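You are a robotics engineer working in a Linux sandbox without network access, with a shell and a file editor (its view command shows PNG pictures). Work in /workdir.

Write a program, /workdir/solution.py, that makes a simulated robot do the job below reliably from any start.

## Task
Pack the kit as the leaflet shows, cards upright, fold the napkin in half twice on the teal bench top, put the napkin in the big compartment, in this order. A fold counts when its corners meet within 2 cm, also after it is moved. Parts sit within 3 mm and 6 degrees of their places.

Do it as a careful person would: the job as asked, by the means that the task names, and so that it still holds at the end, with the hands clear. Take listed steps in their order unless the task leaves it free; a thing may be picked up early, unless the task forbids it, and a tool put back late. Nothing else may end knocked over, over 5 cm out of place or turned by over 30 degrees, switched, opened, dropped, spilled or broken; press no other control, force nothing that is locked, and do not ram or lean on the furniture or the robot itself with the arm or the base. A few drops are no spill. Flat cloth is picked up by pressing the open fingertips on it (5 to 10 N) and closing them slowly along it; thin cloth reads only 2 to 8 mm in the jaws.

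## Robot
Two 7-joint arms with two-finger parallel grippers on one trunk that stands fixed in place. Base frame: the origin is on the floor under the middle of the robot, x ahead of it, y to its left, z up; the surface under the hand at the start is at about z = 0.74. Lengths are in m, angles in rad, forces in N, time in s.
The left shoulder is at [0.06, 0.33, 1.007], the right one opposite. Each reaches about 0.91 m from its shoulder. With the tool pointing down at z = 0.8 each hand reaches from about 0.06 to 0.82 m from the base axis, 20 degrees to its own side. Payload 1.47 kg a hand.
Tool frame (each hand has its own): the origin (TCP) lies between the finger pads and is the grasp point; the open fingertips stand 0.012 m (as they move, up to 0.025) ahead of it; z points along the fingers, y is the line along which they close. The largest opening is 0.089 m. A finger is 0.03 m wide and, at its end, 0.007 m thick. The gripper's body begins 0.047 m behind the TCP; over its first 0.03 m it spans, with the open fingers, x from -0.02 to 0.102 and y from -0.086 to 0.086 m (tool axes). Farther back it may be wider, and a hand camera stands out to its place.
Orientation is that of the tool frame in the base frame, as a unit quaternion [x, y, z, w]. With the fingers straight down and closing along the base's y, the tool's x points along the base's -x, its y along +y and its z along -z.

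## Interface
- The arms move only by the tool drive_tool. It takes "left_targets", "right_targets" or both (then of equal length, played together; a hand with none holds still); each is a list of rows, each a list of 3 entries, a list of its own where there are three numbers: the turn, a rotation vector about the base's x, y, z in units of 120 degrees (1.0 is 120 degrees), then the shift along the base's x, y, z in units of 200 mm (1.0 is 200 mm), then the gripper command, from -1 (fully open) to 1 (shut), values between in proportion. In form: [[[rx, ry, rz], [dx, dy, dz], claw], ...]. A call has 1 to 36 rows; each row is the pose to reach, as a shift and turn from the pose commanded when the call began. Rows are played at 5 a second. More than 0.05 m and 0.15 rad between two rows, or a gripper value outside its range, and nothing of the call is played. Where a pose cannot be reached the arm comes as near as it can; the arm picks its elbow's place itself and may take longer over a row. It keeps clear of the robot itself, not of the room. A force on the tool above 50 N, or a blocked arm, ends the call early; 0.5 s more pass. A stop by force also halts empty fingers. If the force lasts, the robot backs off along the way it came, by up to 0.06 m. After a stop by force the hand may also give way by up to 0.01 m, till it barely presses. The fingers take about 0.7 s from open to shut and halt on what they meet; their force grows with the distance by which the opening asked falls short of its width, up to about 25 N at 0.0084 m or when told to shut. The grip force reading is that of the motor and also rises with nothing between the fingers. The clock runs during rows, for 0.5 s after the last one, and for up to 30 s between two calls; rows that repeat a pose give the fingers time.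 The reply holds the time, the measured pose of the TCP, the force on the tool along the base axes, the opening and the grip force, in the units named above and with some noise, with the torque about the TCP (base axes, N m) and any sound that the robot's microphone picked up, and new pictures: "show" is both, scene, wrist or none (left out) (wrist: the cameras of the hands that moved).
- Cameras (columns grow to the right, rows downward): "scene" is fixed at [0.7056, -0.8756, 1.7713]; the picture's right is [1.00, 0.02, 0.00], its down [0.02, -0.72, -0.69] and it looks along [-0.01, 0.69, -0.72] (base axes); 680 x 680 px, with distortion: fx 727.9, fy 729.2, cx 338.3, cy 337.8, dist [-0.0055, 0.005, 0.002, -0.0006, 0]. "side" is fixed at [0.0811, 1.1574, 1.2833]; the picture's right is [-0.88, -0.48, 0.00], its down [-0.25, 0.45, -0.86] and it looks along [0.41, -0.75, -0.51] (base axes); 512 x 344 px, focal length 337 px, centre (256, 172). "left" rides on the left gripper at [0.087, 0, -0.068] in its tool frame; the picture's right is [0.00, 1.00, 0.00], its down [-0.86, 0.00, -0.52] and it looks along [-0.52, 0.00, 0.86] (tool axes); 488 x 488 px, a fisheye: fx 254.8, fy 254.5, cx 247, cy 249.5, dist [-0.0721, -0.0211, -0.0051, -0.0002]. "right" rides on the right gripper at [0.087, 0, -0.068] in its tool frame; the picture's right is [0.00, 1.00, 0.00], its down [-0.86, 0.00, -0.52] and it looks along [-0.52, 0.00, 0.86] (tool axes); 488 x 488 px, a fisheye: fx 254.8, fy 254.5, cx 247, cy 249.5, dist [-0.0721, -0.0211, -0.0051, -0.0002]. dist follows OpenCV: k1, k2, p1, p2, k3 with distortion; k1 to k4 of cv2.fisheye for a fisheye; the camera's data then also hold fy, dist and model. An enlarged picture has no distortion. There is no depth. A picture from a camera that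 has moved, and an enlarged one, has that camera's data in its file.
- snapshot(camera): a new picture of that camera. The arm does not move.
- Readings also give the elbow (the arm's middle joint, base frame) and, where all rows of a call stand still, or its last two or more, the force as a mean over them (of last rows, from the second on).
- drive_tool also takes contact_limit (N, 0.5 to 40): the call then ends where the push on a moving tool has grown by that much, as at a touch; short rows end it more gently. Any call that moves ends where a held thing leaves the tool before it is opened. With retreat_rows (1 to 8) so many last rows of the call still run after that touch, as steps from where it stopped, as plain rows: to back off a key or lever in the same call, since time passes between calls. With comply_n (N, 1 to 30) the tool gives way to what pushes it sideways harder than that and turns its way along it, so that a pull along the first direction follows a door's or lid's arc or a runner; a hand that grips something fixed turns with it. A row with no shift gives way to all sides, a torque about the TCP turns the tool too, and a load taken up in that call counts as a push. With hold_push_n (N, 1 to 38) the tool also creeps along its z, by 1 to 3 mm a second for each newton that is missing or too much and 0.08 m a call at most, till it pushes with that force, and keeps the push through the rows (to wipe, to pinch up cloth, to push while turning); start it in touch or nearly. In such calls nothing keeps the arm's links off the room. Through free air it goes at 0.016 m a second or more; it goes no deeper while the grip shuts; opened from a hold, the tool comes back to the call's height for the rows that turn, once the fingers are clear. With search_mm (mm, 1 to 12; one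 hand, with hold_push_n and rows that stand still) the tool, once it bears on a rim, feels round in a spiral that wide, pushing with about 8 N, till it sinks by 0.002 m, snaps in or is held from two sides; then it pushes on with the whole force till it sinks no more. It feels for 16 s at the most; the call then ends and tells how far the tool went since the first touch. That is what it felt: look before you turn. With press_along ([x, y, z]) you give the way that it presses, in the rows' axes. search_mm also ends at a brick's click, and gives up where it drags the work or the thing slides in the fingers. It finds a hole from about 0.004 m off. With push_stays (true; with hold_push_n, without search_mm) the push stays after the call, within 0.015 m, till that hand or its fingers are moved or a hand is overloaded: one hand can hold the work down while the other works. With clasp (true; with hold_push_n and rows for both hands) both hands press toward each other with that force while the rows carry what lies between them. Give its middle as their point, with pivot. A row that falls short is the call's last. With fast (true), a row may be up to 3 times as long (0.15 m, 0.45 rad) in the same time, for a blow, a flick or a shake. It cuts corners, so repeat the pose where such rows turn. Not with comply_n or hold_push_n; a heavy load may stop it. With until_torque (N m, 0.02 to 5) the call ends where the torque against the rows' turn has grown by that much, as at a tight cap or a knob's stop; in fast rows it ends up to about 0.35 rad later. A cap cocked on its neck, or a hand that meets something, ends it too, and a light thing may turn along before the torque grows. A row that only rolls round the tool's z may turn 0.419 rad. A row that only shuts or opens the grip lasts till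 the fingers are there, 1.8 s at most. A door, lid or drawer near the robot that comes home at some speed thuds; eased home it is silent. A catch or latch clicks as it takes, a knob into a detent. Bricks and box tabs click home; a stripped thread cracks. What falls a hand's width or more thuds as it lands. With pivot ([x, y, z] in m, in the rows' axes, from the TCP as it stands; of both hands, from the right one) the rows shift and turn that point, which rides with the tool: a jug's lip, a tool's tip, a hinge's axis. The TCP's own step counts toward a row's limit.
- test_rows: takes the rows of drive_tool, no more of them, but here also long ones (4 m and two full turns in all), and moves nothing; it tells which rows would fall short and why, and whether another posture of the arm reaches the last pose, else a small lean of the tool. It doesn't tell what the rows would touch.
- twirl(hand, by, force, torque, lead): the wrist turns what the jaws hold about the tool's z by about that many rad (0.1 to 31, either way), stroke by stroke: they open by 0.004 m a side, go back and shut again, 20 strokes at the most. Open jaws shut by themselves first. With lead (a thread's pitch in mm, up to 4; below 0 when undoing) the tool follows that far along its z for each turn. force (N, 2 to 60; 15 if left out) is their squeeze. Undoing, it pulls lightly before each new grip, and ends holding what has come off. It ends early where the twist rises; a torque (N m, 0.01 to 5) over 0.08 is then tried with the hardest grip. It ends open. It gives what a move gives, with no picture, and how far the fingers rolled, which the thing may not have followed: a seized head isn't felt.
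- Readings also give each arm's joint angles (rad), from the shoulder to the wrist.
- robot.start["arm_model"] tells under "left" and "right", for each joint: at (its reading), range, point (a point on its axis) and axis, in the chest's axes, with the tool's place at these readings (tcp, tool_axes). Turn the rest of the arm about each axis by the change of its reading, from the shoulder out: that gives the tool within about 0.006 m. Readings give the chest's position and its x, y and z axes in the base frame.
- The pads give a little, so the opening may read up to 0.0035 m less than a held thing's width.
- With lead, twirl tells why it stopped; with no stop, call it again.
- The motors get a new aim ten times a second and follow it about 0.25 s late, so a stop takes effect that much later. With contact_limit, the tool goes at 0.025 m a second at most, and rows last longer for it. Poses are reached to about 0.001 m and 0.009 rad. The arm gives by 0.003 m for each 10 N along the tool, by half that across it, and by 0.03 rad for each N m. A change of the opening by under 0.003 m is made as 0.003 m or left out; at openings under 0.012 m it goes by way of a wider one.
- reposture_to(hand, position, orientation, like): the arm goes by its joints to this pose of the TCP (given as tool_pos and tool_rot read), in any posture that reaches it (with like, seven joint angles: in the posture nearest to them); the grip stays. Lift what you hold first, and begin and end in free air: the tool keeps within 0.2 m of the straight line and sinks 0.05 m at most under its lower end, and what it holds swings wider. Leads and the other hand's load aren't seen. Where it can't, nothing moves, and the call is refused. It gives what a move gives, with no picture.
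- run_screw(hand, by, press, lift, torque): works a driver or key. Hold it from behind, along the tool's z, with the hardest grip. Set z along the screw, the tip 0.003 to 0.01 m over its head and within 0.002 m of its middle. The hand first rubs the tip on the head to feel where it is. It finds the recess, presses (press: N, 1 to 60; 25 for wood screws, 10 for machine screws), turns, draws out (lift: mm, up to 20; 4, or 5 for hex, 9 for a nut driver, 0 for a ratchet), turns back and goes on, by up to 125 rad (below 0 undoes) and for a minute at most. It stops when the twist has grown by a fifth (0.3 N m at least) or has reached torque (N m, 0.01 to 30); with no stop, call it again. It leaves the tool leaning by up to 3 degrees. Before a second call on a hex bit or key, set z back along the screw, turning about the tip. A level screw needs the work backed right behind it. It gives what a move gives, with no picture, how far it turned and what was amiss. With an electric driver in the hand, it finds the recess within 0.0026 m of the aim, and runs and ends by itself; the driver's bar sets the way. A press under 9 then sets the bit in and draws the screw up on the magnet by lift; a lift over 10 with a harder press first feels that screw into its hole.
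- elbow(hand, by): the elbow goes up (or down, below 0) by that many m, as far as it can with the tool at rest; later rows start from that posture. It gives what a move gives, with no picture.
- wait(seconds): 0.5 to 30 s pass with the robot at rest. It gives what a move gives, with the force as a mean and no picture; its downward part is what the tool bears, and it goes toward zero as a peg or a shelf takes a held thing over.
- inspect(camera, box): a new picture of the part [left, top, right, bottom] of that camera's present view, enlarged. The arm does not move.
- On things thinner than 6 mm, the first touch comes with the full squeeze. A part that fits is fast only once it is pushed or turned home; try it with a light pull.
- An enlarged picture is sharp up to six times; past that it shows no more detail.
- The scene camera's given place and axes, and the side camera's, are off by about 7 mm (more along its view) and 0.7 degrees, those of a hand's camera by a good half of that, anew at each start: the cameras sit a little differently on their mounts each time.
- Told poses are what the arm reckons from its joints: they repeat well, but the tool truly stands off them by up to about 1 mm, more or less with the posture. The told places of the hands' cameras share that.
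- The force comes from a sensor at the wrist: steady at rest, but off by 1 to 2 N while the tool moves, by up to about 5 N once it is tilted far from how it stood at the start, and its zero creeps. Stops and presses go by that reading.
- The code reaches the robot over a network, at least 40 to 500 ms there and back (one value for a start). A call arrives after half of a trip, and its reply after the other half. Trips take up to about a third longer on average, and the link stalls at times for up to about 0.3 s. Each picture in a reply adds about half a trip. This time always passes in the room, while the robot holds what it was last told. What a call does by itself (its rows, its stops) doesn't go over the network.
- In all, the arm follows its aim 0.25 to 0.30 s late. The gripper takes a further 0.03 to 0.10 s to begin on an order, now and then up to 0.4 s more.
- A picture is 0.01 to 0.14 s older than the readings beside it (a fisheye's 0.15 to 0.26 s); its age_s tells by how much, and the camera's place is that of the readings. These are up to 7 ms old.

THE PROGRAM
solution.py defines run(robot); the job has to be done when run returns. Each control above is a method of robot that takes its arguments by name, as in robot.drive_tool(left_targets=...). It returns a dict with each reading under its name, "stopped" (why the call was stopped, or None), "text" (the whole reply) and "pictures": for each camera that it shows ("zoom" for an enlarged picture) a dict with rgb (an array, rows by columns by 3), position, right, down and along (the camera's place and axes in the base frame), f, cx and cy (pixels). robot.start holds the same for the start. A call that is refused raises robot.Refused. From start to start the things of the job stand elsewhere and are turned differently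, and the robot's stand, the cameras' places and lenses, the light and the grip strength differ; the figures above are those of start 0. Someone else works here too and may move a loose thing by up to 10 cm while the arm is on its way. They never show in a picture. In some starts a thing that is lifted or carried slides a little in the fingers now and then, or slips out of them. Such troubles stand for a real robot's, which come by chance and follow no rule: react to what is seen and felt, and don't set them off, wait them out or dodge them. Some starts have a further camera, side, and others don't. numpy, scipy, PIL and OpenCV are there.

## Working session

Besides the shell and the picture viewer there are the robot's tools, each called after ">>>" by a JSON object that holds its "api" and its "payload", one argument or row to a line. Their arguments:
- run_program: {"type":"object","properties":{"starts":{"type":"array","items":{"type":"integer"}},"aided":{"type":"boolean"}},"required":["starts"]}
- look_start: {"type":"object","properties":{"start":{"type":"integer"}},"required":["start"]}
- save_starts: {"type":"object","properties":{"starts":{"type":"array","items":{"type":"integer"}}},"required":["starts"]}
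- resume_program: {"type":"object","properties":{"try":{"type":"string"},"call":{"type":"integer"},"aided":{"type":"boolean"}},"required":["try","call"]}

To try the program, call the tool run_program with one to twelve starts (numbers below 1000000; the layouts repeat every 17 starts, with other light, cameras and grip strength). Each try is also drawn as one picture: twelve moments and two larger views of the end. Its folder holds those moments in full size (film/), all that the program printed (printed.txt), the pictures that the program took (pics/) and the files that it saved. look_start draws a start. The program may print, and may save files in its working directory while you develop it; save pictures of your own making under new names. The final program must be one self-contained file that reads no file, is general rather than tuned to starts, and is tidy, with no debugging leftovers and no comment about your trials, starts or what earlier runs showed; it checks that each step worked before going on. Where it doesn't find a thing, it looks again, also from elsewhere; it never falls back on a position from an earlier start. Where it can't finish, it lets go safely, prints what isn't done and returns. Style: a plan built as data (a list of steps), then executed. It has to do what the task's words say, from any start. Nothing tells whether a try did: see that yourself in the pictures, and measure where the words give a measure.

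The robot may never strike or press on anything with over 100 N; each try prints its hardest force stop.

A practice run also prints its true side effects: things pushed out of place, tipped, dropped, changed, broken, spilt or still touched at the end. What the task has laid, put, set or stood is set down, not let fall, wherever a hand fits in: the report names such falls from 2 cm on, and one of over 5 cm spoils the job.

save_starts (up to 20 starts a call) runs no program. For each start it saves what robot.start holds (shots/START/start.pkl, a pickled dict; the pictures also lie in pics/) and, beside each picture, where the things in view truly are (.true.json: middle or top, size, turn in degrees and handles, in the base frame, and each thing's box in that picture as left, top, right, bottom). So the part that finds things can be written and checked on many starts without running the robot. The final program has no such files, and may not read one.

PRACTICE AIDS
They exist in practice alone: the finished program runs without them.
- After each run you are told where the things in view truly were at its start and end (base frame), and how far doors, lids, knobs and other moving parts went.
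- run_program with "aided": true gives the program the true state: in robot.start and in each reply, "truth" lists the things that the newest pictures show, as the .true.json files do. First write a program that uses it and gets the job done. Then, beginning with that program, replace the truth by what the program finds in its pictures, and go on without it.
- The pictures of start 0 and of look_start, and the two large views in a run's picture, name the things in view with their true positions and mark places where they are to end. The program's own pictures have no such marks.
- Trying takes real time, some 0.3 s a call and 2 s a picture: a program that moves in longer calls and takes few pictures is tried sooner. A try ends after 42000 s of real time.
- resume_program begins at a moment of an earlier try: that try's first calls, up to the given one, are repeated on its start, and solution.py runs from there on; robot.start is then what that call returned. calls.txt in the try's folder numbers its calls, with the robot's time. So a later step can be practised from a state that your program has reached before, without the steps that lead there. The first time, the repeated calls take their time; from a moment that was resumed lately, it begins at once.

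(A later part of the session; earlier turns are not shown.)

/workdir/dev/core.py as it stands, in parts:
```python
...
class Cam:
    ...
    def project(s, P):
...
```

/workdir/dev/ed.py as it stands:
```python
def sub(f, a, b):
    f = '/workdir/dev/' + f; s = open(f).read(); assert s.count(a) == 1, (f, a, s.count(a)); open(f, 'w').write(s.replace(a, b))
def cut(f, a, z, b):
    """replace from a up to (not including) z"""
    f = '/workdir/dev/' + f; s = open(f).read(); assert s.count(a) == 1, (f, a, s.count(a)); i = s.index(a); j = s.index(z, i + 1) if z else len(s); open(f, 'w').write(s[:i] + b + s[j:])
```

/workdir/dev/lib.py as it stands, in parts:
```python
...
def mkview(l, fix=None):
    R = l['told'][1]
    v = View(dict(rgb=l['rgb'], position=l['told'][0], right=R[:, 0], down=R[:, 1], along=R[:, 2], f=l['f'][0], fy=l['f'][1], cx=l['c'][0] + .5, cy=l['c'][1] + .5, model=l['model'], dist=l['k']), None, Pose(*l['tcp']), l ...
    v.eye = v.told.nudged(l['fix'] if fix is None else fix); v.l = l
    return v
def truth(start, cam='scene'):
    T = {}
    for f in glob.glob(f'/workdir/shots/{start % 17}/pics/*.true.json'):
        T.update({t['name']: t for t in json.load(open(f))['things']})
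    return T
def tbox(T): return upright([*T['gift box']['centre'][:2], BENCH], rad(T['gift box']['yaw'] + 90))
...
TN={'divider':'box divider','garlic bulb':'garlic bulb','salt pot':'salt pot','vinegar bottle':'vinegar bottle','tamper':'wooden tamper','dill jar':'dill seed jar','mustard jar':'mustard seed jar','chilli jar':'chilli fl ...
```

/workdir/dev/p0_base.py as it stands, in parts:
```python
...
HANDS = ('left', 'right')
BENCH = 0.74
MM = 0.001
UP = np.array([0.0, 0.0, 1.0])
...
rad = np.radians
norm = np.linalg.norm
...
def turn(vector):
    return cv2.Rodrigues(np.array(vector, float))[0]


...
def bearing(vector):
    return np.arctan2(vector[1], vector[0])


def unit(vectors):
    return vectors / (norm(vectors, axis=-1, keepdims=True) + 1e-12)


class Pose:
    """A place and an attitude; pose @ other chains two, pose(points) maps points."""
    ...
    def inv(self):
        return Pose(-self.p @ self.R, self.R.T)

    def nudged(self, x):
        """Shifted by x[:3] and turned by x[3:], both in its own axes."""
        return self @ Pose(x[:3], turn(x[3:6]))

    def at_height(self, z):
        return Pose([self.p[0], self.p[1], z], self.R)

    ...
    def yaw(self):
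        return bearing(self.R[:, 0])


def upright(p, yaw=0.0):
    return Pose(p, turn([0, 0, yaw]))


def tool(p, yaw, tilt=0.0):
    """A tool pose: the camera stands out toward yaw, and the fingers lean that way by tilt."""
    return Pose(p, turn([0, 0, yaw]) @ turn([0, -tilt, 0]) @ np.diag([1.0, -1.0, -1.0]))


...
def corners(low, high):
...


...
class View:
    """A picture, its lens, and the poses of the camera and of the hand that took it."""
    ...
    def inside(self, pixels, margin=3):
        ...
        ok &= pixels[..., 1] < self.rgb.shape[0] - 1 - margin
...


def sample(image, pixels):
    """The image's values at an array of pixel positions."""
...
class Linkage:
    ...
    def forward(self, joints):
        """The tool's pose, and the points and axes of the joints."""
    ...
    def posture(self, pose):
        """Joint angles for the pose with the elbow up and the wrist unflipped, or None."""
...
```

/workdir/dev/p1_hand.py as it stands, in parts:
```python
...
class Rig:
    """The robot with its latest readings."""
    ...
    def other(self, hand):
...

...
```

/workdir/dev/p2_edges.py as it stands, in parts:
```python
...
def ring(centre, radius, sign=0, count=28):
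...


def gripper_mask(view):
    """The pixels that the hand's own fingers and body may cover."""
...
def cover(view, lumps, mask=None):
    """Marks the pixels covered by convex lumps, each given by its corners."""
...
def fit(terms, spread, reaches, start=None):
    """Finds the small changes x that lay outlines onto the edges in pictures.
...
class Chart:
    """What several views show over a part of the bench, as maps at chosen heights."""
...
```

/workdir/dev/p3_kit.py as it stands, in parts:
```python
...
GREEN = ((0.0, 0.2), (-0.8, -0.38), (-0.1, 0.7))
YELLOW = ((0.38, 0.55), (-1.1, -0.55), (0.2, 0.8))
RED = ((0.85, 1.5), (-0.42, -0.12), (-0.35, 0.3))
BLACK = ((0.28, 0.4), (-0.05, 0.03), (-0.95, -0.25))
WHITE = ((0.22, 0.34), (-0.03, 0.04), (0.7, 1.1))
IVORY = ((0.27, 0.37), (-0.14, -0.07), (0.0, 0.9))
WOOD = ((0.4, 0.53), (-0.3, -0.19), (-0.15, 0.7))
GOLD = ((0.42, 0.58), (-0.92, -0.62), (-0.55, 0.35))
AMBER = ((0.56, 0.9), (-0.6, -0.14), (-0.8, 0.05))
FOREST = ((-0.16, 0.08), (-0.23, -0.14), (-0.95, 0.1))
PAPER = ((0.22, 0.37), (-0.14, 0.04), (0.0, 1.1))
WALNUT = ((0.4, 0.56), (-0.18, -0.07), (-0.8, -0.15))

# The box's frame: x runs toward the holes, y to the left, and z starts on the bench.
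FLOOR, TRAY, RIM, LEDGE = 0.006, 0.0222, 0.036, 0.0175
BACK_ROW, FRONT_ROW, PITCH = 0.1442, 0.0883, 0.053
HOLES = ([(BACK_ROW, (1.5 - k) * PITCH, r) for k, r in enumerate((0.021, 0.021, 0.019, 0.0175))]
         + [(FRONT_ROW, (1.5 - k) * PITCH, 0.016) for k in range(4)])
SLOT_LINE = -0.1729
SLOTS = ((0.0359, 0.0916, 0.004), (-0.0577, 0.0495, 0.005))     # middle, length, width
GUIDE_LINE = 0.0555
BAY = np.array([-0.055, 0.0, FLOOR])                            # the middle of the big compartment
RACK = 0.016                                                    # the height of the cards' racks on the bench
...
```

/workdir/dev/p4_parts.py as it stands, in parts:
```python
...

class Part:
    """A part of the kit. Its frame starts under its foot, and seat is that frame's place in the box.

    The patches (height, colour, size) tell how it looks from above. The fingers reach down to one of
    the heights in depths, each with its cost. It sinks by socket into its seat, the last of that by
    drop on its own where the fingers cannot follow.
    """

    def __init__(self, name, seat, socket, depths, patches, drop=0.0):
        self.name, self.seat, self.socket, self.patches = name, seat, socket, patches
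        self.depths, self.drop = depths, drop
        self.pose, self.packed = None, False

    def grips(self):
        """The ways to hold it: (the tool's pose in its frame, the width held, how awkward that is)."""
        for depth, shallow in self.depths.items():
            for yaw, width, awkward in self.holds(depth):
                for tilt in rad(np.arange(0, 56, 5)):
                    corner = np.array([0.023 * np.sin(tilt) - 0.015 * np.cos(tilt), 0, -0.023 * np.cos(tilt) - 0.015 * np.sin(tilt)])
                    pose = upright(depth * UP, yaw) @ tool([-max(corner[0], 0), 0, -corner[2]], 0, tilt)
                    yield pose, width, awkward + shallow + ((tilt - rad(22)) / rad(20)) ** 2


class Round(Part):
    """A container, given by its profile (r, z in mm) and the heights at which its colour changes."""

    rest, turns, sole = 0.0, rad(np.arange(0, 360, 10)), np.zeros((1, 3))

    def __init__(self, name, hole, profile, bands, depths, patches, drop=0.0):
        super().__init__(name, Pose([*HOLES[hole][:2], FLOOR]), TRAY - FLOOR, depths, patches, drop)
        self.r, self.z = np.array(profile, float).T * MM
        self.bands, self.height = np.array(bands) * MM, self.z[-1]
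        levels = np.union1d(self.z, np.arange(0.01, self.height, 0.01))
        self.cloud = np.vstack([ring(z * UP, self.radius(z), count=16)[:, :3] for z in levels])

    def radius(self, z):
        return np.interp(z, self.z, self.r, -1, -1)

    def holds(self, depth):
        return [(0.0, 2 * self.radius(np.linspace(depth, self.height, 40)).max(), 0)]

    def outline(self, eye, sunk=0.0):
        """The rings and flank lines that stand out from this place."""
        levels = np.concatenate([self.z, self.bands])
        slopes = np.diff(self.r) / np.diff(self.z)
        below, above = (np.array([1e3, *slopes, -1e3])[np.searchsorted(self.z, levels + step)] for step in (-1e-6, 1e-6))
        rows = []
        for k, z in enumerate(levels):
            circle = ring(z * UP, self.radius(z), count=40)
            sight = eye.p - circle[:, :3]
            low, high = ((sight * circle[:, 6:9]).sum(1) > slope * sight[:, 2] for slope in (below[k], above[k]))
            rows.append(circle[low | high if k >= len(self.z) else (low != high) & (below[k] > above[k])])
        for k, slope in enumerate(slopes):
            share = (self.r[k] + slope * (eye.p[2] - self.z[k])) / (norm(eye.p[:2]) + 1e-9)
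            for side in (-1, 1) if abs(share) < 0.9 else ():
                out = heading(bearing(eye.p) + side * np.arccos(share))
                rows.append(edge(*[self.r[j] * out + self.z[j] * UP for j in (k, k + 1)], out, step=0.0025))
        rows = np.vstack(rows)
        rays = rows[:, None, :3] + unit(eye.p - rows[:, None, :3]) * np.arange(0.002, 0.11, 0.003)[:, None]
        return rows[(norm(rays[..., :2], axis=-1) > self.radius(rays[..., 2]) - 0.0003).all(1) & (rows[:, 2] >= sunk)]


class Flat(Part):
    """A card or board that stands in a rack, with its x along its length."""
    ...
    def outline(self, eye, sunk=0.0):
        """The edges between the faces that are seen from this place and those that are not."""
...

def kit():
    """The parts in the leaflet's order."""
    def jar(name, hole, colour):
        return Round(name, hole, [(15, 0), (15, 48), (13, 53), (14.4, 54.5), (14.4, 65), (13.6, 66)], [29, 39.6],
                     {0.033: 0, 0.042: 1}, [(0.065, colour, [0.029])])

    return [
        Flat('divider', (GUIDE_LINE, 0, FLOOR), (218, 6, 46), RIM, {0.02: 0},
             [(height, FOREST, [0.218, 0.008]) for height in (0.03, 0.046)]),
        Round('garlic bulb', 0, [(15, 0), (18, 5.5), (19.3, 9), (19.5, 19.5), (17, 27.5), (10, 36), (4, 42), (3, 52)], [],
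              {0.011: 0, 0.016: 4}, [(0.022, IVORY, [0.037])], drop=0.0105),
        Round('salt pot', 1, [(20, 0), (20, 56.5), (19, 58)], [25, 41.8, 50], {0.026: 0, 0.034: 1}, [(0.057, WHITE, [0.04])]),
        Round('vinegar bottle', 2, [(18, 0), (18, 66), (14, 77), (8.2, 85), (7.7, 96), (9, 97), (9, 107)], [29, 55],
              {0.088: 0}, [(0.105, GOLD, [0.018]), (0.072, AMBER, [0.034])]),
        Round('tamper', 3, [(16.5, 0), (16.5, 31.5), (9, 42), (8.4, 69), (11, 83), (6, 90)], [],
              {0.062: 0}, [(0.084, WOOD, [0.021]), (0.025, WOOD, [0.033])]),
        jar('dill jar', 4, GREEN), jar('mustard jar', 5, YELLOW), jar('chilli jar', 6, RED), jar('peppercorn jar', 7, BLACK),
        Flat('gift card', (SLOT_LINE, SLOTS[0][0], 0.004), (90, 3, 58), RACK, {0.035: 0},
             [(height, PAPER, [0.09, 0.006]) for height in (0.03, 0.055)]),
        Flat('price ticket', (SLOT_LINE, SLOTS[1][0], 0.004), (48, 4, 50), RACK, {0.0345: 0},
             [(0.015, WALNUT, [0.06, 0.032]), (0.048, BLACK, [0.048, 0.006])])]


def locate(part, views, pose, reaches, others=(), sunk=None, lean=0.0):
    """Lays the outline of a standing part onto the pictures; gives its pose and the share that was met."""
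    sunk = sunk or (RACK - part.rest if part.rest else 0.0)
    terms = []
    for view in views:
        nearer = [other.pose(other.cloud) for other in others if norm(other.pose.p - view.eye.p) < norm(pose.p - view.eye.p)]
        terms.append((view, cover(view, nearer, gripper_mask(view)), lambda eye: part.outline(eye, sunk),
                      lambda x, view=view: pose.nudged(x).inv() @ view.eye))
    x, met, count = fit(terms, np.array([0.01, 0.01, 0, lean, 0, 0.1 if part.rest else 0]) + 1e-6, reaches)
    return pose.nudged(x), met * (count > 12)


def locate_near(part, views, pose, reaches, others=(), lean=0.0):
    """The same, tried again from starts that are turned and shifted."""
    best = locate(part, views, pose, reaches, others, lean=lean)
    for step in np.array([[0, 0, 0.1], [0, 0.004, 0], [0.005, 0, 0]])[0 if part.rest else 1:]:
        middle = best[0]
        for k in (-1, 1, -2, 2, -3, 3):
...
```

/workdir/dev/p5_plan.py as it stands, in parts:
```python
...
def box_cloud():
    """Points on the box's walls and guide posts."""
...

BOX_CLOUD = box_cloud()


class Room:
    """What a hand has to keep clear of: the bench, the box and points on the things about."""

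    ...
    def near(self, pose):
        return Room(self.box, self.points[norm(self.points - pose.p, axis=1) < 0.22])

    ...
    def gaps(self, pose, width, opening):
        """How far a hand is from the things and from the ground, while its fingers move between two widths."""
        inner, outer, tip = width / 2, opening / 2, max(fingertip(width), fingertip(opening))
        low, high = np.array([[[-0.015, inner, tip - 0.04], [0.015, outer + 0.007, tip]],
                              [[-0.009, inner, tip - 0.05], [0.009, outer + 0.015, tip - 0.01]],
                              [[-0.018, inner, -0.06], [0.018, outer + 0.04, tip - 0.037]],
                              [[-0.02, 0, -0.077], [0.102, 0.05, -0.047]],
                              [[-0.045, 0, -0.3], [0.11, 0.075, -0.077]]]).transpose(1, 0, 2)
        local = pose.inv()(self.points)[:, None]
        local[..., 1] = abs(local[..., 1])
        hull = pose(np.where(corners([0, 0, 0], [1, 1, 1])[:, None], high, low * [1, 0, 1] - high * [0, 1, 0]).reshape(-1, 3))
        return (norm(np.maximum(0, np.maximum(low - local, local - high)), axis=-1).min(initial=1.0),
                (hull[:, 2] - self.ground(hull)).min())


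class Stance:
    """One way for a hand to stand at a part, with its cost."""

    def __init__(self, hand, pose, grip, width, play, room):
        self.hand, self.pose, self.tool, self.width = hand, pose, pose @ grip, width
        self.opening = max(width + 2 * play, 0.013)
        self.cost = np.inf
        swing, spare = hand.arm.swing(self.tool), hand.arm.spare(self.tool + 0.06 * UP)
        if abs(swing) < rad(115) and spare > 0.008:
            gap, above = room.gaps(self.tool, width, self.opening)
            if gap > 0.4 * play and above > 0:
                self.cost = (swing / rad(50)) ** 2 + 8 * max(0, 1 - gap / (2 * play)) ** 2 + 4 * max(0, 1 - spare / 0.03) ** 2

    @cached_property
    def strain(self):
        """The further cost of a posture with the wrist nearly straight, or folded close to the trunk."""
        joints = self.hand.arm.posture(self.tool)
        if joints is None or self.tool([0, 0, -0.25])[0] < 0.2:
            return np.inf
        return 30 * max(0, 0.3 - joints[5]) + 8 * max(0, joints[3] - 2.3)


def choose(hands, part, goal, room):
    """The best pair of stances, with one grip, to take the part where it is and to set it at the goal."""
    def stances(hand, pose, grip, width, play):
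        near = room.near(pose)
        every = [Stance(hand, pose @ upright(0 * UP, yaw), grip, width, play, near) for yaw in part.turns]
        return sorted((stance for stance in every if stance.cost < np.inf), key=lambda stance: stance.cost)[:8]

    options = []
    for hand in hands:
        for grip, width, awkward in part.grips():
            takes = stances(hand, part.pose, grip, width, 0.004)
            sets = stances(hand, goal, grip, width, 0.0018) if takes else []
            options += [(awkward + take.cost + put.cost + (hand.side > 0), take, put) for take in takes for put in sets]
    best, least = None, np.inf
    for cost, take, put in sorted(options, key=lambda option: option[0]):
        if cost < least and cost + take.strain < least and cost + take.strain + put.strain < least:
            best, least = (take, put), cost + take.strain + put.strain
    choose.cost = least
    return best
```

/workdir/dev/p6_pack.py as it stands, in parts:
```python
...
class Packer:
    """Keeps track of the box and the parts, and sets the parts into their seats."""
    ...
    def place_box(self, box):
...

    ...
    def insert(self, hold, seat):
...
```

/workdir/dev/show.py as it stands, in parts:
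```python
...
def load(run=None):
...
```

```bash
cd /workdir && python3 - <<'EOF'
import sys; sys.path.insert(0, 'dev')
from ed import *
sub('p0_base.py', '''        return bearing(self.R[:, 0])
''', '''        return bearing(self.R[:, 0])

    @property
    def stands(self):
        return self.R[2, 2] > 0.9
''')
sub('p3_kit.py', '''WALNUT = ((0.4, 0.56), (-0.18, -0.07), (-0.8, -0.15))
''', '''WALNUT = ((0.4, 0.56), (-0.18, -0.07), (-0.8, -0.15))
DILL = ((0.04, 0.15), (-0.65, -0.24), (-0.45, 0.3))
MUSTARD = ((0.39, 0.53), (-0.85, -0.42), (-0.2, 0.6))
CHILLI = ((0.8, 1.25), (-0.25, 0.0), (-0.5, 0.35))
PEPPER = ((0.23, 0.35), (-0.03, 0.05), (-0.9, -0.2))
BLUE = ((-0.05, 0.15), (0.3, 0.5), (-0.35, 0.3))
LABEL = ((0.26, 0.36), (-0.11, 0.0), (0.4, 1.0))
''')
cut('p4_parts.py', 'class Part:', '    def outline(self, eye, sunk=0.0):\n        """The rings', '''class Part:
    """A part of the kit. Its frame starts under its foot, and seat is that frame's place in the box.

    Each of its aspects is a way to rest: its pose over the ground, and the patches (height, colour, size)
    that it then shows from above. The fingers reach down to one of the heights in depths, each with its
    cost. It sinks by socket into its seat, the last of that by drop on its own where the fingers cannot follow.
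    """

    def __init__(self, name, seat, socket, depths, patches, drop=0.0):
        self.name, self.seat, self.socket, self.depths, self.drop = name, seat, socket, depths, drop
        self.aspects = [(Pose(self.rest * UP), patches)]
        self.pose, self.packed = None, False

    def grips(self):
        """The ways to hold it as it stands: (the tool's pose in its frame, the width held, how awkward that is)."""
        for depth, shallow in self.depths.items():
            for yaw, width, awkward in self.holds(depth):
                for tilt in rad(np.arange(0, 56, 5)):
                    corner = tool(0 * UP, 0, tilt)([-0.015, 0, 0.023])
                    pose = upright(depth * UP, yaw) @ tool([-max(corner[0], 0), 0, -corner[2]], 0, tilt)
                    yield pose, width, awkward + shallow + ((tilt - rad(22)) / rad(20)) ** 2


class Round(Part):
    """A container, given in mm by its profile (r, z), the heights of its label's edges and its stripes (from, to, colour)."""

    rest, turns, sole = 0.0, rad(np.arange(0, 360, 10)), np.zeros((1, 3))

    def __init__(self, name, hole, profile, bands, stripes, depths, patches, drop=0.0):
        super().__init__(name, Pose([*HOLES[hole][:2], FLOOR]), TRAY - FLOOR, depths, patches, drop)
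        self.r, self.z = np.array(profile, float).T * MM
        self.bands, self.height, self.girth = np.array(bands) * MM, self.z[-1], 2 * self.r.max()
        levels = np.union1d(self.z, np.arange(0.01, self.height, 0.01))
        self.cloud = np.vstack([ring(z * UP, self.radius(z), count=16)[:, :3] for z in levels])
        self.fallen = Pose([0, -self.height / 2, self.girth / 2], turn([-np.pi / 2, 0, 0]))
        self.aspects.append((self.fallen, [self.stripe(low * MM, high * MM, colour) for low, high, colour in stripes]))

    def radius(self, z):
        return np.interp(z, self.z, self.r, -1, -1)

    def stripe(self, low, high, colour):
        return 0.024, colour, [2 * self.radius((low + high) / 2), high - low], (low + high - self.height) / 2

    def holds(self, depth):
        return [(0.0, 2 * self.radius(np.linspace(depth, self.height, 40)).max(), 0)]

    def low_grips(self):
        """The ways to hold it as it lies: by its ends, or by its belly at any slant that keeps it off the palm."""
        belly = self.z[self.r == self.r.max()].max()
        for beyond, shallow in ((0.011, 0), (0.005, 3)):
            if self.height < 0.07:
                yield Pose([beyond - 0.02, 0, self.height / 2], np.roll(np.eye(3), 1, 0)), self.height, 4 + shallow
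            for tilt in rad(np.outer([-1, 1], np.arange(30, 141, 10)).ravel()):
                pad = tool(0 * UP, 0, tilt)(corners([-0.015, 0, -0.01], [0.015, 0, 0.022]))
                x = np.sign(tilt) * (beyond - (np.sign(tilt) * pad[:, 0]).max())
                pose = tool([x, 0, max(belly - 0.028, 0.007) - pad[:, 2].min()], 0, tilt)
                if pose.inv()(self.cloud)[:, 2].min() > -0.042:
                    yield pose, self.girth, shallow

''')
cut('p4_parts.py', 'def kit():', None, '''def kit():
    """The parts in the leaflet's order."""
    def jar(name, hole, cap, spice):
        return Round(name, hole, [(15, 0), (15, 48), (13, 53), (14.4, 54.5), (14.4, 65), (13.6, 66)], [29, 39.6],
                     [(0, 28, spice), (29, 39, LABEL), (40, 66, spice)], {0.033: 0, 0.042: 1}, [(0.065, cap, [0.029])])

    return [
        Flat('divider', (GUIDE_LINE, 0, FLOOR), (218, 6, 46), RIM, {0.02: 0},
             [(height, FOREST, [0.218, 0.008]) for height in (0.03, 0.046)]),
        Round('garlic bulb', 0, [(15, 0), (18, 5.5), (19.3, 9), (19.5, 19.5), (17, 27.5), (10, 36), (4, 42), (3, 52)], [],
              [(2, 36, IVORY)], {0.011: 0, 0.016: 4}, [(0.022, IVORY, [0.037])], drop=0.0105),
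        Round('salt pot', 1, [(20, 0), (20, 56.5), (19, 58)], [25, 41.8, 50],
              [(0, 25, BLUE), (25, 58, LABEL)], {0.026: 0, 0.034: 1}, [(0.057, WHITE, [0.04])]),
        Round('vinegar bottle', 2, [(18, 0), (18, 66), (14, 77), (8.2, 85), (7.7, 96), (9, 97), (9, 107)], [29, 55],
              [(0, 29, AMBER), (29, 55, LABEL), (55, 90, AMBER)], {0.088: 0}, [(0.105, GOLD, [0.018]), (0.072, AMBER, [0.034])]),
        Round('tamper', 3, [(16.5, 0), (16.5, 31.5), (9, 42), (8.4, 69), (11, 83), (6, 90)], [],
              [(0, 35, WOOD), (40, 90, WOOD)], {0.062: 0}, [(0.084, WOOD, [0.021]), (0.025, WOOD, [0.033])]),
        jar('dill jar', 4, GREEN, DILL),
        jar('mustard jar', 5, YELLOW, MUSTARD),
        jar('chilli jar', 6, RED, CHILLI),
        jar('peppercorn jar', 7, BLACK, PEPPER),
        Flat('gift card', (SLOT_LINE, SLOTS[0][0], 0.004), (90, 3, 58), RACK, {0.035: 0},
             [(height, PAPER, [0.09, 0.006]) for height in (0.03, 0.055)]),
        Flat('price ticket', (SLOT_LINE, SLOTS[1][0], 0.004), (48, 4, 50), RACK, {0.0345: 0},
             [(0.015, WALNUT, [0.06, 0.032]), (0.048, BLACK, [0.048, 0.006])])]


def locate(part, views, pose, reaches, others=(), sunk=None, lean=0.0):
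    """Lays the outline of a part that stands or lies onto the pictures; gives its pose and the share that was met."""
    sunk = sunk or (RACK - part.rest if part.rest else 0.0)
    terms = []
    for view in views:
        nearer = [other.pose(other.cloud) for other in others if norm(other.pose.p - view.eye.p) < norm(pose.p - view.eye.p)]
        terms.append((view, cover(view, nearer, gripper_mask(view)), lambda eye: part.outline(eye, sunk),
                      lambda x, view=view: pose.nudged(x).inv() @ view.eye))
    spread = [0.01, 0.01, 0, lean, 0, 0.1 * bool(part.rest)] if pose.stands else [0.01, 0.0005, 0.01, 0.02, 0.1, 0]
    x, met, count = fit(terms, np.array(spread) + 1e-6, reaches)
    return pose.nudged(x), met * (count > 12)


def locate_near(part, views, pose, reaches, others=(), lean=0.0):
    """The same, tried again from starts that are turned and shifted, and end for end if it lies."""
    results = []
    for start in [pose] if pose.stands else [pose, pose.nudged([0, 0, part.height, 0, np.pi, 0])]:
        best = locate(part, views, start, reaches, others, lean=lean)
        for axis, step in ([(5, 0.1)] * bool(part.rest) + [(1, 0.004)] if pose.stands else [(2, 0.003)]) + [(0, 0.005)]:
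            middle = best[0]
            for k in (-1, 1, -2, 2, -3, 3):
                if best[1] < (0.8 if pose.stands and not part.rest else 0.98):
                    found = locate(part, views, middle.nudged(k * step * np.eye(6)[axis]), reaches, others, lean=lean)
                    best = found if found[1] > best[1] + 0.02 else best
        results.append(best)
    return max(results, key=lambda found: found[1])


def spot_parts(parts, views, room, fallen):
    """Finds the parts by their colours first, then by their outlines, also as fallen ones if asked. Gives those not found."""
    chart = Chart(views, (0.2, room.box.p[1] - 0.56), (1.02, room.box.p[1] + 0.15))
    ground, guesses = room.ground(chart.grid), []
    for part in parts:
        for rest, patches in part.aspects[:1 + fallen]:
            for spot, colour in chart.guesses(patches, 3, ground < BENCH + 0.01):
                if colour > 0.1:
                    pose, met = locate(part, views, spot.at_height(room.ground(spot.p)) @ rest, (0.005, 0.003, 0.002))
                    guesses.append((colour + met, met, part, pose))
    missing, taken = list(parts), []
    for _, met, part, pose in sorted(guesses, key=lambda guess: -guess[0]):
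        middle = pose(part.height / 2 * UP)[:2]
        if part in missing and met > 0.35 and all(norm(middle - other) > 0.025 for other in taken):
            part.pose = locate_near(part, views, pose, (0.004, 0.003, 0.002))[0]
            missing.remove(part)
            taken.append(middle)
    spot_parts.guesses = guesses  # dev
    return missing
''')
EOF
cat > /tmp/a.py <<'EOF'
import sys; sys.path.insert(0,'dev')
from lib import *
from multiprocessing import Pool
def one(r):
    cv2.setNumThreads(1)
    A=load(r); L=[l for l in A if l['tag']=='fallen']; V=[mkview(l) for l in L]; T={}; out=[]
    for l in L: T.update({t['name']:t for t in (l['truth']['things'] if isinstance(l['truth'],dict) else l['truth'])})
    room=Room(Pose(*L[-1]['box']),np.zeros((0,3)))
    S=[l for l in A if l['tag']=='survey'][:4]; T0={}
    for l in S: T0.update({t['name']:t for t in (l['truth']['things'] if isinstance(l['truth'],dict) else l['truth'])})
    for vs,TT in ((V[:4],T),([mkview(l) for l in S],T0)):
        parts=kit(); t0=time.time(); miss=spot_parts(parts,vs,room,True); o=f'{r} {time.time()-t0:.0f}s '
        for p in parts:
            t=TT[TN[p.name]]; c=np.array(t['centre']); g=[x for x in spot_parts.guesses if x[2] is p]
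            good=[x for x in g if norm(x[3](p.height/2*UP)-c)<0.012 and x[3].stands==(t['tilt']<30)]; bad=[x for x in g if not any(x is y for y in good)]
            e='MISS' if p in miss else '%.0f'%(norm(p.pose(p.height/2*UP)-c)*1000)+('' if p.pose.stands==(t['tilt']<30) else '!')
            f=lambda xs:'%d/%d'%(max(xs,key=lambda x:x[0])[0]*100,max(xs,key=lambda x:x[0])[1]*100) if xs else '-'
            o+=f'{p.name[:3]} {e} ({f(good)} {f(bad)}) '
        out.append(o)
    return '\n'.join(out)
with Pool(6) as p: print('\n'.join(p.map(one,['090_start%d'%k for k in (1,5,9,83,28,48)])))
EOF
nproc; time python3 /tmp/a.py
```

```text
2
090_start1 108s div 0 (145/68 121/51) gar 1 (177/82 115/35) sal 1 (128/79 69/14) vin 2 (128/75 94/44) tam 1 (151/77 79/31) dil 1 (127/55 83/56) mus 1 (133/85 56/30) chi 2 (107/61 60/28) pep MISS (77/33 53/16) gif 4 (123/59 86/36) pri 1 (85/57 71/40) 
090_start1 93s div 0 (143/69 117/50) gar 1 (170/79 117/39) sal 1 (168/81 67/13) vin 1 (102/51 60/31) tam 0 (165/82 75/38) dil 1 (149/61 54/32) mus 1 (122/59 54/32) chi 1 (155/63 58/33) pep 1 (109/45 57/19) gif 1 (123/60 89/38) pri 0 (87/60 47/22) 
090_start5 117s div 0 (140/72 116/53) gar 1 (114/46 106/34) sal MISS (- 61/31) vin 1 (130/76 100/47) tam 1 (160/91 84/44) dil 1 (114/57 72/47) mus 1 (116/64 72/47) chi 2 (127/55 66/35) pep 1 (142/75 60/33) gif 3 (137/69 82/33) pri 3 (119/76 54/26) 
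090_start5 84s div 1 (139/75 110/50) gar 0 (179/86 125/44) sal 0 (180/89 61/17) vin 1 (122/61 74/44) tam 1 (153/83 60/23) dil 1 (145/72 57/38) mus 0 (148/72 53/23) chi 1 (152/65 53/23) pep 1 (149/73 66/40) gif 3 (132/70 77/29) pri 1 (119/79 61/36) 
090_start9 117s div 0 (147/88 115/61) gar 1 (104/51 108/59) sal 1 (137/86 74/19) vin 1 (141/83 112/57) tam 1 (146/80 75/36) dil 1 (109/66 71/43) mus 1 (119/66 71/43) chi 1 (153/92 72/39) pep 1 (145/86 72/21) gif 2 (127/69 81/30) pri 1 (134/93 95/70) 
090_start9 85s div 0 (145/92 110/61) gar 1 (189/99 119/40) sal 1 (183/90 78/22) vin 1 (135/73 80/50) tam 1 (158/88 68/30) dil 1 (164/77 58/34) mus 1 (155/72 58/34) chi 1 (165/78 66/54) pep 0 (150/75 73/20) gif 2 (125/71 82/31) pri 1 (130/93 71/46) 
090_start83 121s div 1 (133/66 111/49) gar 1 (143/57 114/36) sal 1 (114/62 76/44) vin 3 (129/76 96/47) tam 3 (127/75 82/31) dil 1 (133/64 65/38) mus 4 (101/59 51/27) chi 1 (95/50 53/27) pep 1 (114/53 62/16) gif 0 (133/81 81/34) pri 2 (91/61 81/54) 
090_start83 83s div 1 (119/58 103/47) gar 5 (132/40 119/37) sal 1 (163/70 68/41) vin 1 (118/49 57/27) tam 4 (140/91 86/34) dil 1 (163/75 54/32) mus 3 (127/61 45/17) chi 1 (131/46 53/42) pep 1 (130/48 64/41) gif 2 (145/76 82/29) pri 2 (106/73 75/49) 
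090_start28 121s div 1 (132/77 105/53) gar 2 (182/87 125/59) sal 2 (138/87 75/44) vin 2 (137/77 104/46) tam 2 (129/69 83/39) dil 1 (163/89 68/42) mus 2 (132/83 98/72) chi 2 (121/79 98/72) pep 3 (127/54 77/25) gif 1 (142/71 101/47) pri 1 (130/86 94/63) 
090_start28 82s div 1 (137/80 108/56) gar 2 (185/88 123/39) sal 1 (177/87 67/17) vin 1 (102/68 77/50) tam 1 (148/88 63/35) dil 1 (161/71 49/23) mus 1 (163/72 48/23) chi 1 (164/76 49/23) pep 1 (148/72 83/30) gif 2 (144/75 96/41) pri 1 (127/85 73/43) 
090_start48 111s div 0 (147/83 119/61) gar 1 (184/93 119/40) sal 1 (142/93 70/41) vin 0 (141/85 109/56) tam 1 (159/95 71/23) dil 1 (102/57 63/35) mus 0 (106/61 77/56) chi 2 (114/70 67/31) pep 1 (127/77 69/40) gif 2 (149/73 91/38) pri 1 (126/86 51/25) 
090_start48 86s div 0 (146/83 113/54) gar 0 (174/87 119/43) sal 1 (178/85 65/17) vin 1 (133/73 75/44) tam 1 (161/96 103/64) dil 1 (164/77 48/21) mus 2 (136/70 48/21) chi 1 (162/75 48/21) pep 1 (114/69 69/41) gif 2 (142/69 89/36) pri 0 (126/87 54/28) 
real	3m24.814s
user	6m31.783s
sys	0m1.611s
```

```bash
cd /workdir && python3 - <<'EOF'
import sys; sys.path.insert(0, 'dev')
from ed import *
sub('p4_parts.py', '''    chart = Chart(views, (0.2, room''', '''    def nearest(pose):
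        return sorted(views, key=lambda view: norm(view.eye.p - pose.p))[:4]

    chart = Chart(views, (0.2, room''')
sub('p4_parts.py', 'locate(part, views, spot.at', 'locate(part, nearest(spot), spot.at')
sub('p4_parts.py', 'part.pose = locate_near(part, views, pose', 'part.pose = locate_near(part, nearest(pose), pose')
sub('p5_plan.py', 'axis=1) < 0.22])', 'axis=1) < 0.3])')
cut('p5_plan.py', 'class Stance:', None, '''class Stance:
    """One way for a hand to stand at a part, with its cost."""

    def __init__(self, hand, pose, width, play, room):
        self.hand, self.tool, self.width = hand, pose, width
        self.opening = max(width + 2 * play, 0.013)
        self.cost = np.inf
        swing, spare = hand.arm.swing(pose), hand.arm.spare(pose + 0.06 * UP)
        if abs(swing) < rad(115) and spare > 0.008 and hand.arm.spare(pose) > 0.002 and pose.R[2, 2] < -0.25:
            gap, above = room.gaps(pose, width, self.opening)
            if gap > 0.4 * play and above > 0:
                self.cost = (swing / rad(50)) ** 2 + 8 * max(0, 1 - gap / (2 * play)) ** 2 + 4 * max(0, 1 - spare / 0.03) ** 2
                self.cost += 10 * pose.R[2, 1] ** 2

    @cached_property
    def strain(self):
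        """The further cost of a posture with the wrist nearly straight, or folded close to the trunk."""
        joints = self.hand.arm.posture(self.tool)
        if joints is None or self.tool([0, 0, -0.25])[0] < 0.2:
            return np.inf
        return 30 * max(0, 0.3 - joints[5]) + 8 * max(0, joints[3] - 2.3)


def stances(hand, part, pose, grip, width, play, room):
    """The cheapest stances that hold the part at this pose with this grip, turned in any way that its shape allows."""
    every = [Stance(hand, pose @ upright(0 * UP, yaw) @ grip, width, play, room) for yaw in part.turns]
    return sorted((stance for stance in every if stance.cost < np.inf), key=lambda stance: stance.cost)[:8]


def choose(hands, part, start, goal, room):
    """The best pair of stances, with one grip, to take the part at the start and to set it at the goal; and their cost."""
    options, here, there = [], room.near(start), room.near(goal)
    for hand in hands:
        for grip, width, awkward in part.grips() if start.stands else part.low_grips():
            takes = stances(hand, part, start, grip, width, 0.004, here)
            sets = stances(hand, part, goal, grip, width, 0.0018, there) if takes else []
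            options += [(awkward + take.cost + put.cost + (hand.side > 0), take, put) for take in takes for put in sets]
    best = None, None, np.inf
    for cost, take, put in sorted(options, key=lambda option: option[0]):
        if cost < best[2] and cost + take.strain < best[2] and cost + take.strain + put.strain < best[2]:
            best = take, put, cost + take.strain + put.strain
    return best
''')
EOF
cat > dev/tplan.py <<'EOF'
import sys; sys.path.insert(0,'/workdir/dev')
from lib import *
class Fake:
    def __init__(s, n): s.start = pickle.load(open(f'/workdir/shots/{n}/start.pkl', 'rb'))
def scene(n, upto):
    rig = Rig(Fake(n)); pk = Packer(rig); T = truth(n); pk.box = tbox(T)
    for k, p in enumerate(pk.parts.values()):
        t = T[TN[p.name]]; p.pose = upright([*t['centre'][:2], BENCH + p.rest], rad(t['yaw']))
        if p.rest and hasattr(pk, 'note_racks'): pass
    if hasattr(pk, 'find_parts'): pk.racks = [p.pose(p.rack) for p in pk.parts.values() if p.rest]
    for p in list(pk.parts.values())[:upto]: p.packed = True
    pk.place_box(pk.box); return rig, pk
def desc(s):
    if s is None: return '-'
    j = s.hand.arm.posture(s.tool); R = s.tool.R
    return f'{s.hand.name[0]} w{s.width*1000:.0f} sw{np.degrees(s.hand.arm.swing(s.tool)):.0f} t{np.degrees(np.arcsin(R[2,0])):.0f} r{np.degrees(np.arcsin(R[2,1])):.0f} j{np.degrees(j[2:]).round().astype(int).tolist()}'
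if __name__ == '__main__':
    for n, k, xy in ((4, 7, (0.876, -0.207)), (3, 3, (0.5, -0.36))):
        rig, pk = scene(n, k); part = list(pk.parts.values())[k]; room = pk.room(part)
        for where, base in (('far', upright([*xy, BENCH])), ('bay', pk.box @ Pose(BAY))):
            for yaw in range(0, 360, 45):
                start = base @ upright(0 * UP, rad(yaw)) @ part.fallen; t0 = time.time()
                a, b, c = choose(rig.hands, part, start, pk.box @ Pose(BAY), room)
                o = f'{n} {where} cap{(yaw + 90) % 360} {c:.0f} {desc(a)} | {desc(b)} {time.time() - t0:.0f}s'
                if c > 25:
                    a, b, c = choose(rig.hands, part, start, pk.box @ upright(BAY, np.pi) @ part.fallen, room); o += f' LAY {c:.0f} {desc(a)}'
                print(o)
EOF
time python3 dev/tplan.py
```

```text
4 far cap90 inf - | - 0s LAY inf -
4 far cap135 inf - | - 0s LAY inf -
4 far cap180 inf - | - 0s LAY inf -
4 far cap225 inf - | - 0s LAY inf -
4 far cap270 inf - | - 0s LAY inf -
4 far cap315 inf - | - 0s LAY inf -
4 far cap0 inf - | - 0s LAY 12 r w30 sw-14 t29 r-10 j[4, 42, 3, 32, 6]
4 far cap45 inf - | - 0s LAY inf -
4 bay cap90 9 r w30 sw-109 t60 r-0 j[-21, 70, -28, 89, 134] | r w30 sw50 t-30 r0 j[-9, 80, -14, 77, -38] 2s
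4 bay cap135 8 r w30 sw-64 t60 r-0 j[-42, 118, -57, 40, 137] | r w30 sw50 t-30 r0 j[-9, 80, -14, 77, -38] 1s
4 bay cap180 7 r w30 sw-19 t60 r-0 j[4, 136, -146, 42, 165] | r w30 sw50 t-30 r0 j[-9, 80, -14, 77, -38] 1s
4 bay cap225 7 r w30 sw28 t60 r-0 j[3, 134, 131, 43, -162] | r w30 sw50 t-30 r0 j[-9, 80, -14, 77, -38] 1s
4 bay cap270 6 r w30 sw73 t60 r-0 j[39, 112, 47, 48, -133] | r w30 sw50 t-30 r0 j[-9, 80, -14, 77, -38] 2s
4 bay cap315 inf - | - 1s LAY 2 l w30 sw-1 t20 r0 j[1, 83, 0, 27, -2]
4 bay cap0 inf - | - 1s LAY 3 l w30 sw43 t30 r0 j[-21, 83, -14, 28, 64]
4 bay cap45 inf - | - 1s LAY 5 r w30 sw27 t-10 r0 j[-2, 99, -3, 55, -23]
3 far cap90 8 r w36 sw-65 t46 r20 j[-19, 110, -34, 70, 119] | r w36 sw37 t-40 r0 j[-7, 85, -14, 89, -25] 1s
3 far cap135 inf - | - 1s LAY 2 r w36 sw-41 t0 r-0 j[0, 135, 0, 30, 41]
3 far cap180 8 r w36 sw-17 t46 r-20 j[-5, 152, 141, 38, -139] | r w36 sw37 t-40 r0 j[-7, 85, -14, 89, -25] 1s
3 far cap225 2 r w36 sw33 t59 r-10 j[17, 140, 87, 53, -148] | r w36 sw-1 t-30 r0 j[0, 90, 0, 83, 1] 1s
3 far cap270 3 r w36 sw79 t59 r-10 j[21, 108, 36, 74, -134] | r w36 sw-1 t-30 r0 j[0, 90, 0, 83, 1] 1s
3 far cap315 7 r w36 sw-33 t-19 r-20 j[13, 127, 31, 46, 1] | r w36 sw40 t70 r0 j[10, 147, 110, 61, -166] 1s
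3 far cap0 inf - | - 0s LAY 7 r w36 sw-4 t39 r-10 j[-21, 143, 140, 21, -135]
3 far cap45 inf - | - 0s LAY 7 r w36 sw41 t39 r-10 j[16, 138, 72, 36, -123]
3 bay cap90 3 l w36 sw-32 t49 r10 j[45, 120, 65, 22, -118] | l w36 sw-52 t-40 r0 j[-12, 56, -16, 95, -41] 1s
3 bay cap135 3 r w36 sw-78 t50 r-0 j[-24, 125, -53, 51, 140] | r w36 sw38 t-40 r0 j[-7, 87, -14, 88, -25] 1s
3 bay cap180 3 r w36 sw-32 t50 r-0 j[0, 144, -120, 36, 155] | r w36 sw38 t-40 r0 j[-7, 87, -14, 88, -25] 1s
3 bay cap225 3 r w36 sw14 t50 r-0 j[-14, 146, 151, 31, -163] | r w36 sw38 t-40 r0 j[-7, 87, -14, 88, -25] 1s
3 bay cap270 2 r w36 sw48 t49 r-10 j[23, 130, 65, 46, -130] | r w36 sw38 t-40 r0 j[-7, 87, -14, 88, -25] 1s
3 bay cap315 5 l w36 sw6 t-20 r-10 j[-4, 71, -5, 79, 9] | l w36 sw-34 t70 r0 j[14, 131, 121, 52, -163] 1s
3 bay cap0 8 l w36 sw47 t-20 r0 j[7, 83, 9, 68, 38] | l w36 sw-34 t70 r0 j[14, 131, 121, 52, -163] 1s
3 bay cap45 6 r w36 sw9 t-20 r10 j[-6, 108, -11, 62, 0] | r w36 sw40 t70 r0 j[10, 147, 110, 61, -166] 1s
real	0m38.043s
user	0m34.940s
sys	0m3.043s
```

```bash
cd /workdir && cat > /tmp/a.py <<'EOF'
import sys; sys.path.insert(0,'dev')
from lib import *
C=[]
for d in glob.glob('shots/*/start.pkl'):
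    s=pickle.load(open(d,'rb'))
    for cam in ('scene','side'):
        if cam not in s['pictures']: continue
        v=View(s['pictures'][cam])
        for h in HANDS:
            P=Pose(s[h+'_tool_pos'],Rotation.from_quat(s[h+'_tool_rot']).as_matrix()); e=P.inv()(v.eye.p)+[0,0,.12]
            if v.inside(v.project(P([[0,0,.02],[0,0,-.25]])),10).all(): C.append((v.f[0]/norm(e),unit(e),d,cam,v,P))
ims=[]
for ax,n in ((1,2),(0,1)):
  for sc,e,d,cam,v,P in sorted(C,key=lambda c:-c[0]*abs(c[1][ax])**6)[:n]:
    print(d,cam,round(sc),e)
    u,z=np.meshgrid(np.arange(-.12,.12,.0005),np.arange(-.33,.04,.0005)); pts=np.zeros((*u.shape,3)); pts[...,1-ax]=u; pts[...,2]=z
    im=sample(v.rgb,v.project(P(pts))).copy()
    for k in range(0,480,40):
        for j in range(20,740,40): cv2.circle(im,(k,j),2 if k==240 or j==660 else 1,(255,0,0),-1)
    ims.append(im)
cv2.imwrite('/tmp/m1.png',np.hstack(ims)[...,::-1])
EOF
python3 /tmp/a.py
```

```text
shots/41/start.pkl scene 586 [ 0.1   0.92 -0.39]
shots/74/start.pkl scene 658 [ 0.12  0.88 -0.45]
shots/41/start.pkl side 519 [ 0.83 -0.54 -0.13]
```

View /tmp/m1.png

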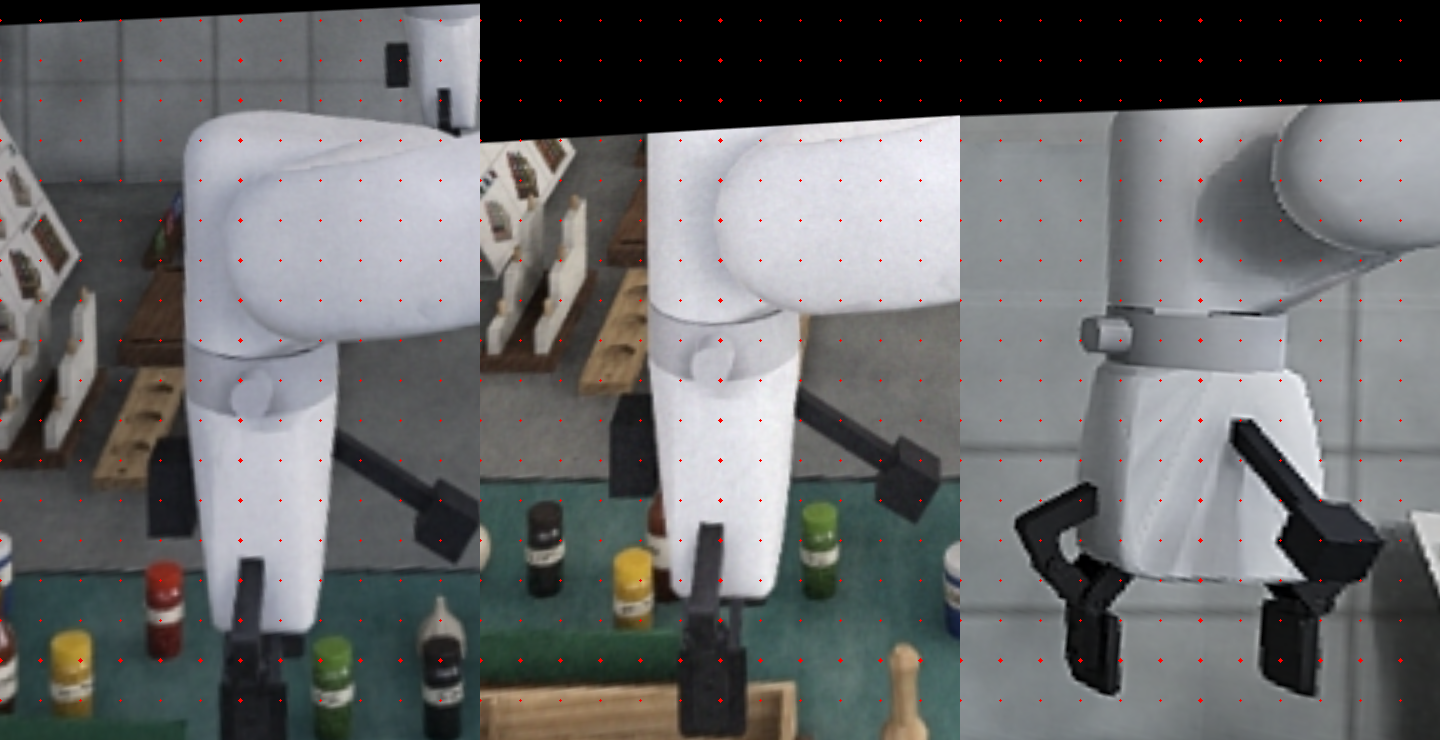

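```bash
cd /workdir && python3 - <<'EOF'
import sys; sys.path.insert(0, 'dev')
from ed import *
sub('p5_plan.py', '''                              [[-0.02, 0, -0.077], [0.102, 0.05, -0.047]],
                              [[-0.045, 0, -0.3], [0.11, 0.075, -0.077]]]).transpose(1, 0, 2)''',
'''                              [[-0.007, 0, -0.095], [0.007, outer + 0.045, -0.06]], *HAND_LUMPS]).transpose(1, 0, 2)''')
sub('p5_plan.py', '''BOX_CLOUD = box_cloud()
''', '''BOX_CLOUD = box_cloud()
# Halves of the gripper's tapering body, of the block on its back and of its camera, each from corner to corner.
HAND_LUMPS = MM * np.array([[[-23, 0, -77], [23, 50, -47]], [[-31, 0, -110], [31, 56, -77]], [[-40, 0, -300], [40, 60, -110]],
                            [[-56, 0, -132], [0, 16, -85]], [[0, 0, -125], [108, 18, -50]]])
''')
sub('p5_plan.py', '''        self.hand, self.tool, self.width = hand, pose, width
''', '''        self.hand, self.tool, self.width, self.room = hand, pose, width, room
''')
sub('p5_plan.py', '''            return np.inf
        return 30 *''', '''            return np.inf
        wrist = self.hand.arm.forward(joints)[1][5]
        if norm(self.room.points - wrist, axis=1).min(initial=wrist[2] - BENCH) < 0.065:
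            return np.inf
        return 30 *''')
sub('p5_plan.py', 'axis=1) < 0.3])', 'axis=1) < 0.33])')
sub('p5_plan.py', '''        swing, spare = hand.arm.swing(pose), hand.arm.spare(pose + 0.06 * UP)
        if abs(swing) < rad(115) and spare > 0.008 and hand.arm.spare(pose) > 0.002 and pose.R[2, 2] < -0.25:
''', '''        swing, spare = hand.arm.swing(pose), hand.arm.spare(pose)
        if abs(swing) < rad(115) and spare > 0.004 and pose.R[2, 2] < -0.25:
''')
cut('p4_parts.py', '''            for tilt in rad(np.outer([-1, 1]''', '''    def outline(self''', '''            for tilt in rad(np.outer([-1, 1], np.arange(30, 141, 5)).ravel()):
                pad = tool(0 * UP, 0, tilt)(corners([-0.015, 0, -0.01], [0.015, 0, 0.022]))
                x = np.sign(tilt) * (beyond - (np.sign(tilt) * pad[:, 0]).max())
                for depth, aside in {0.0: 3, belly - 0.014: 3, max(belly - 0.028, 0.007): 0}.items():
                    pose = tool([x, 0, depth - pad[:, 2].min()], 0, tilt)
                    if pose.inv()(self.cloud)[:, 2].min() > -0.042:
                        yield pose, self.girth, shallow + aside

''')
EOF
cat > /tmp/a.py <<'EOF'
import sys; sys.path.insert(0,'dev')
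from tplan import *
for n, k, xy in ((4, 7, (0.876, -0.207)), (15, 5, (0.854, -0.145))):
    rig, pk = scene(n, k); part = list(pk.parts.values())[k]; room = pk.room(part)
    print([ (t, round(rig.right.arm.spare(tool([*xy,BENCH+0.025],0.15,rad(t))),3), round(rig.right.arm.spare(tool([*xy,BENCH+0.085],0.15,rad(t))),3)) for t in (20,25,30,35,40)])
    for yaw in range(0, 360, 30):
        start = upright([*xy, BENCH], rad(yaw)) @ part.fallen; t0 = time.time()
        a, b, c = choose(rig.hands, part, start, pk.box @ upright(BAY, rad(yaw)) @ part.fallen, room); print(f'{n} cap{(yaw + 90) % 360} LAY {c:.0f} {desc(a)} {time.time() - t0:.0f}s')
EOF
python3 /tmp/a.py
```

```text
[(20, np.float64(-0.021), np.float64(-0.021)), (25, np.float64(-0.005), np.float64(-0.003)), (30, np.float64(0.01), np.float64(0.013)), (35, np.float64(0.022), np.float64(0.027)), (40, np.float64(0.032), np.float64(0.039))]
4 cap90 LAY inf - 3s
4 cap120 LAY inf - 2s
4 cap150 LAY inf - 2s
4 cap180 LAY 17 r w30 sw-14 t29 r-10 j[4, 37, 3, 34, 6] 2s
4 cap210 LAY 6 r w30 sw15 t34 r-10 j[18, 45, 14, 37, -39] 2s
4 cap240 LAY inf - 3s
4 cap270 LAY inf - 3s
4 cap300 LAY inf - 3s
4 cap330 LAY inf - 2s
4 cap0 LAY inf - 2s
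4 cap30 LAY 8 r w30 sw13 t39 r-10 j[21, 41, 15, 33, -41] 2s
4 cap60 LAY inf - 2s
[(20, np.float64(-0.011), np.float64(-0.011)), (25, np.float64(0.005), np.float64(0.007)), (30, np.float64(0.019), np.float64(0.023)), (35, np.float64(0.032), np.float64(0.037)), (40, np.float64(0.042), np.float64(0.049))]
15 cap90 LAY inf - 2s
15 cap120 LAY inf - 3s
15 cap150 LAY inf - 2s
15 cap180 LAY 9 r w30 sw-17 t20 r-10 j[4, 50, 3, 41, 11] 2s
15 cap210 LAY 6 r w30 sw2 t37 r-20 j[28, 56, 18, 28, -40] 3s
15 cap240 LAY inf - 3s
15 cap270 LAY inf - 3s
15 cap300 LAY inf - 3s
15 cap330 LAY inf - 2s
15 cap0 LAY 9 r w30 sw-26 t33 r-20 j[12, 53, 6, 18, 6] 2s
15 cap30 LAY 10 r w30 sw2 t37 r-20 j[29, 58, 18, 28, -41] 4s
15 cap60 LAY inf - 2s
```

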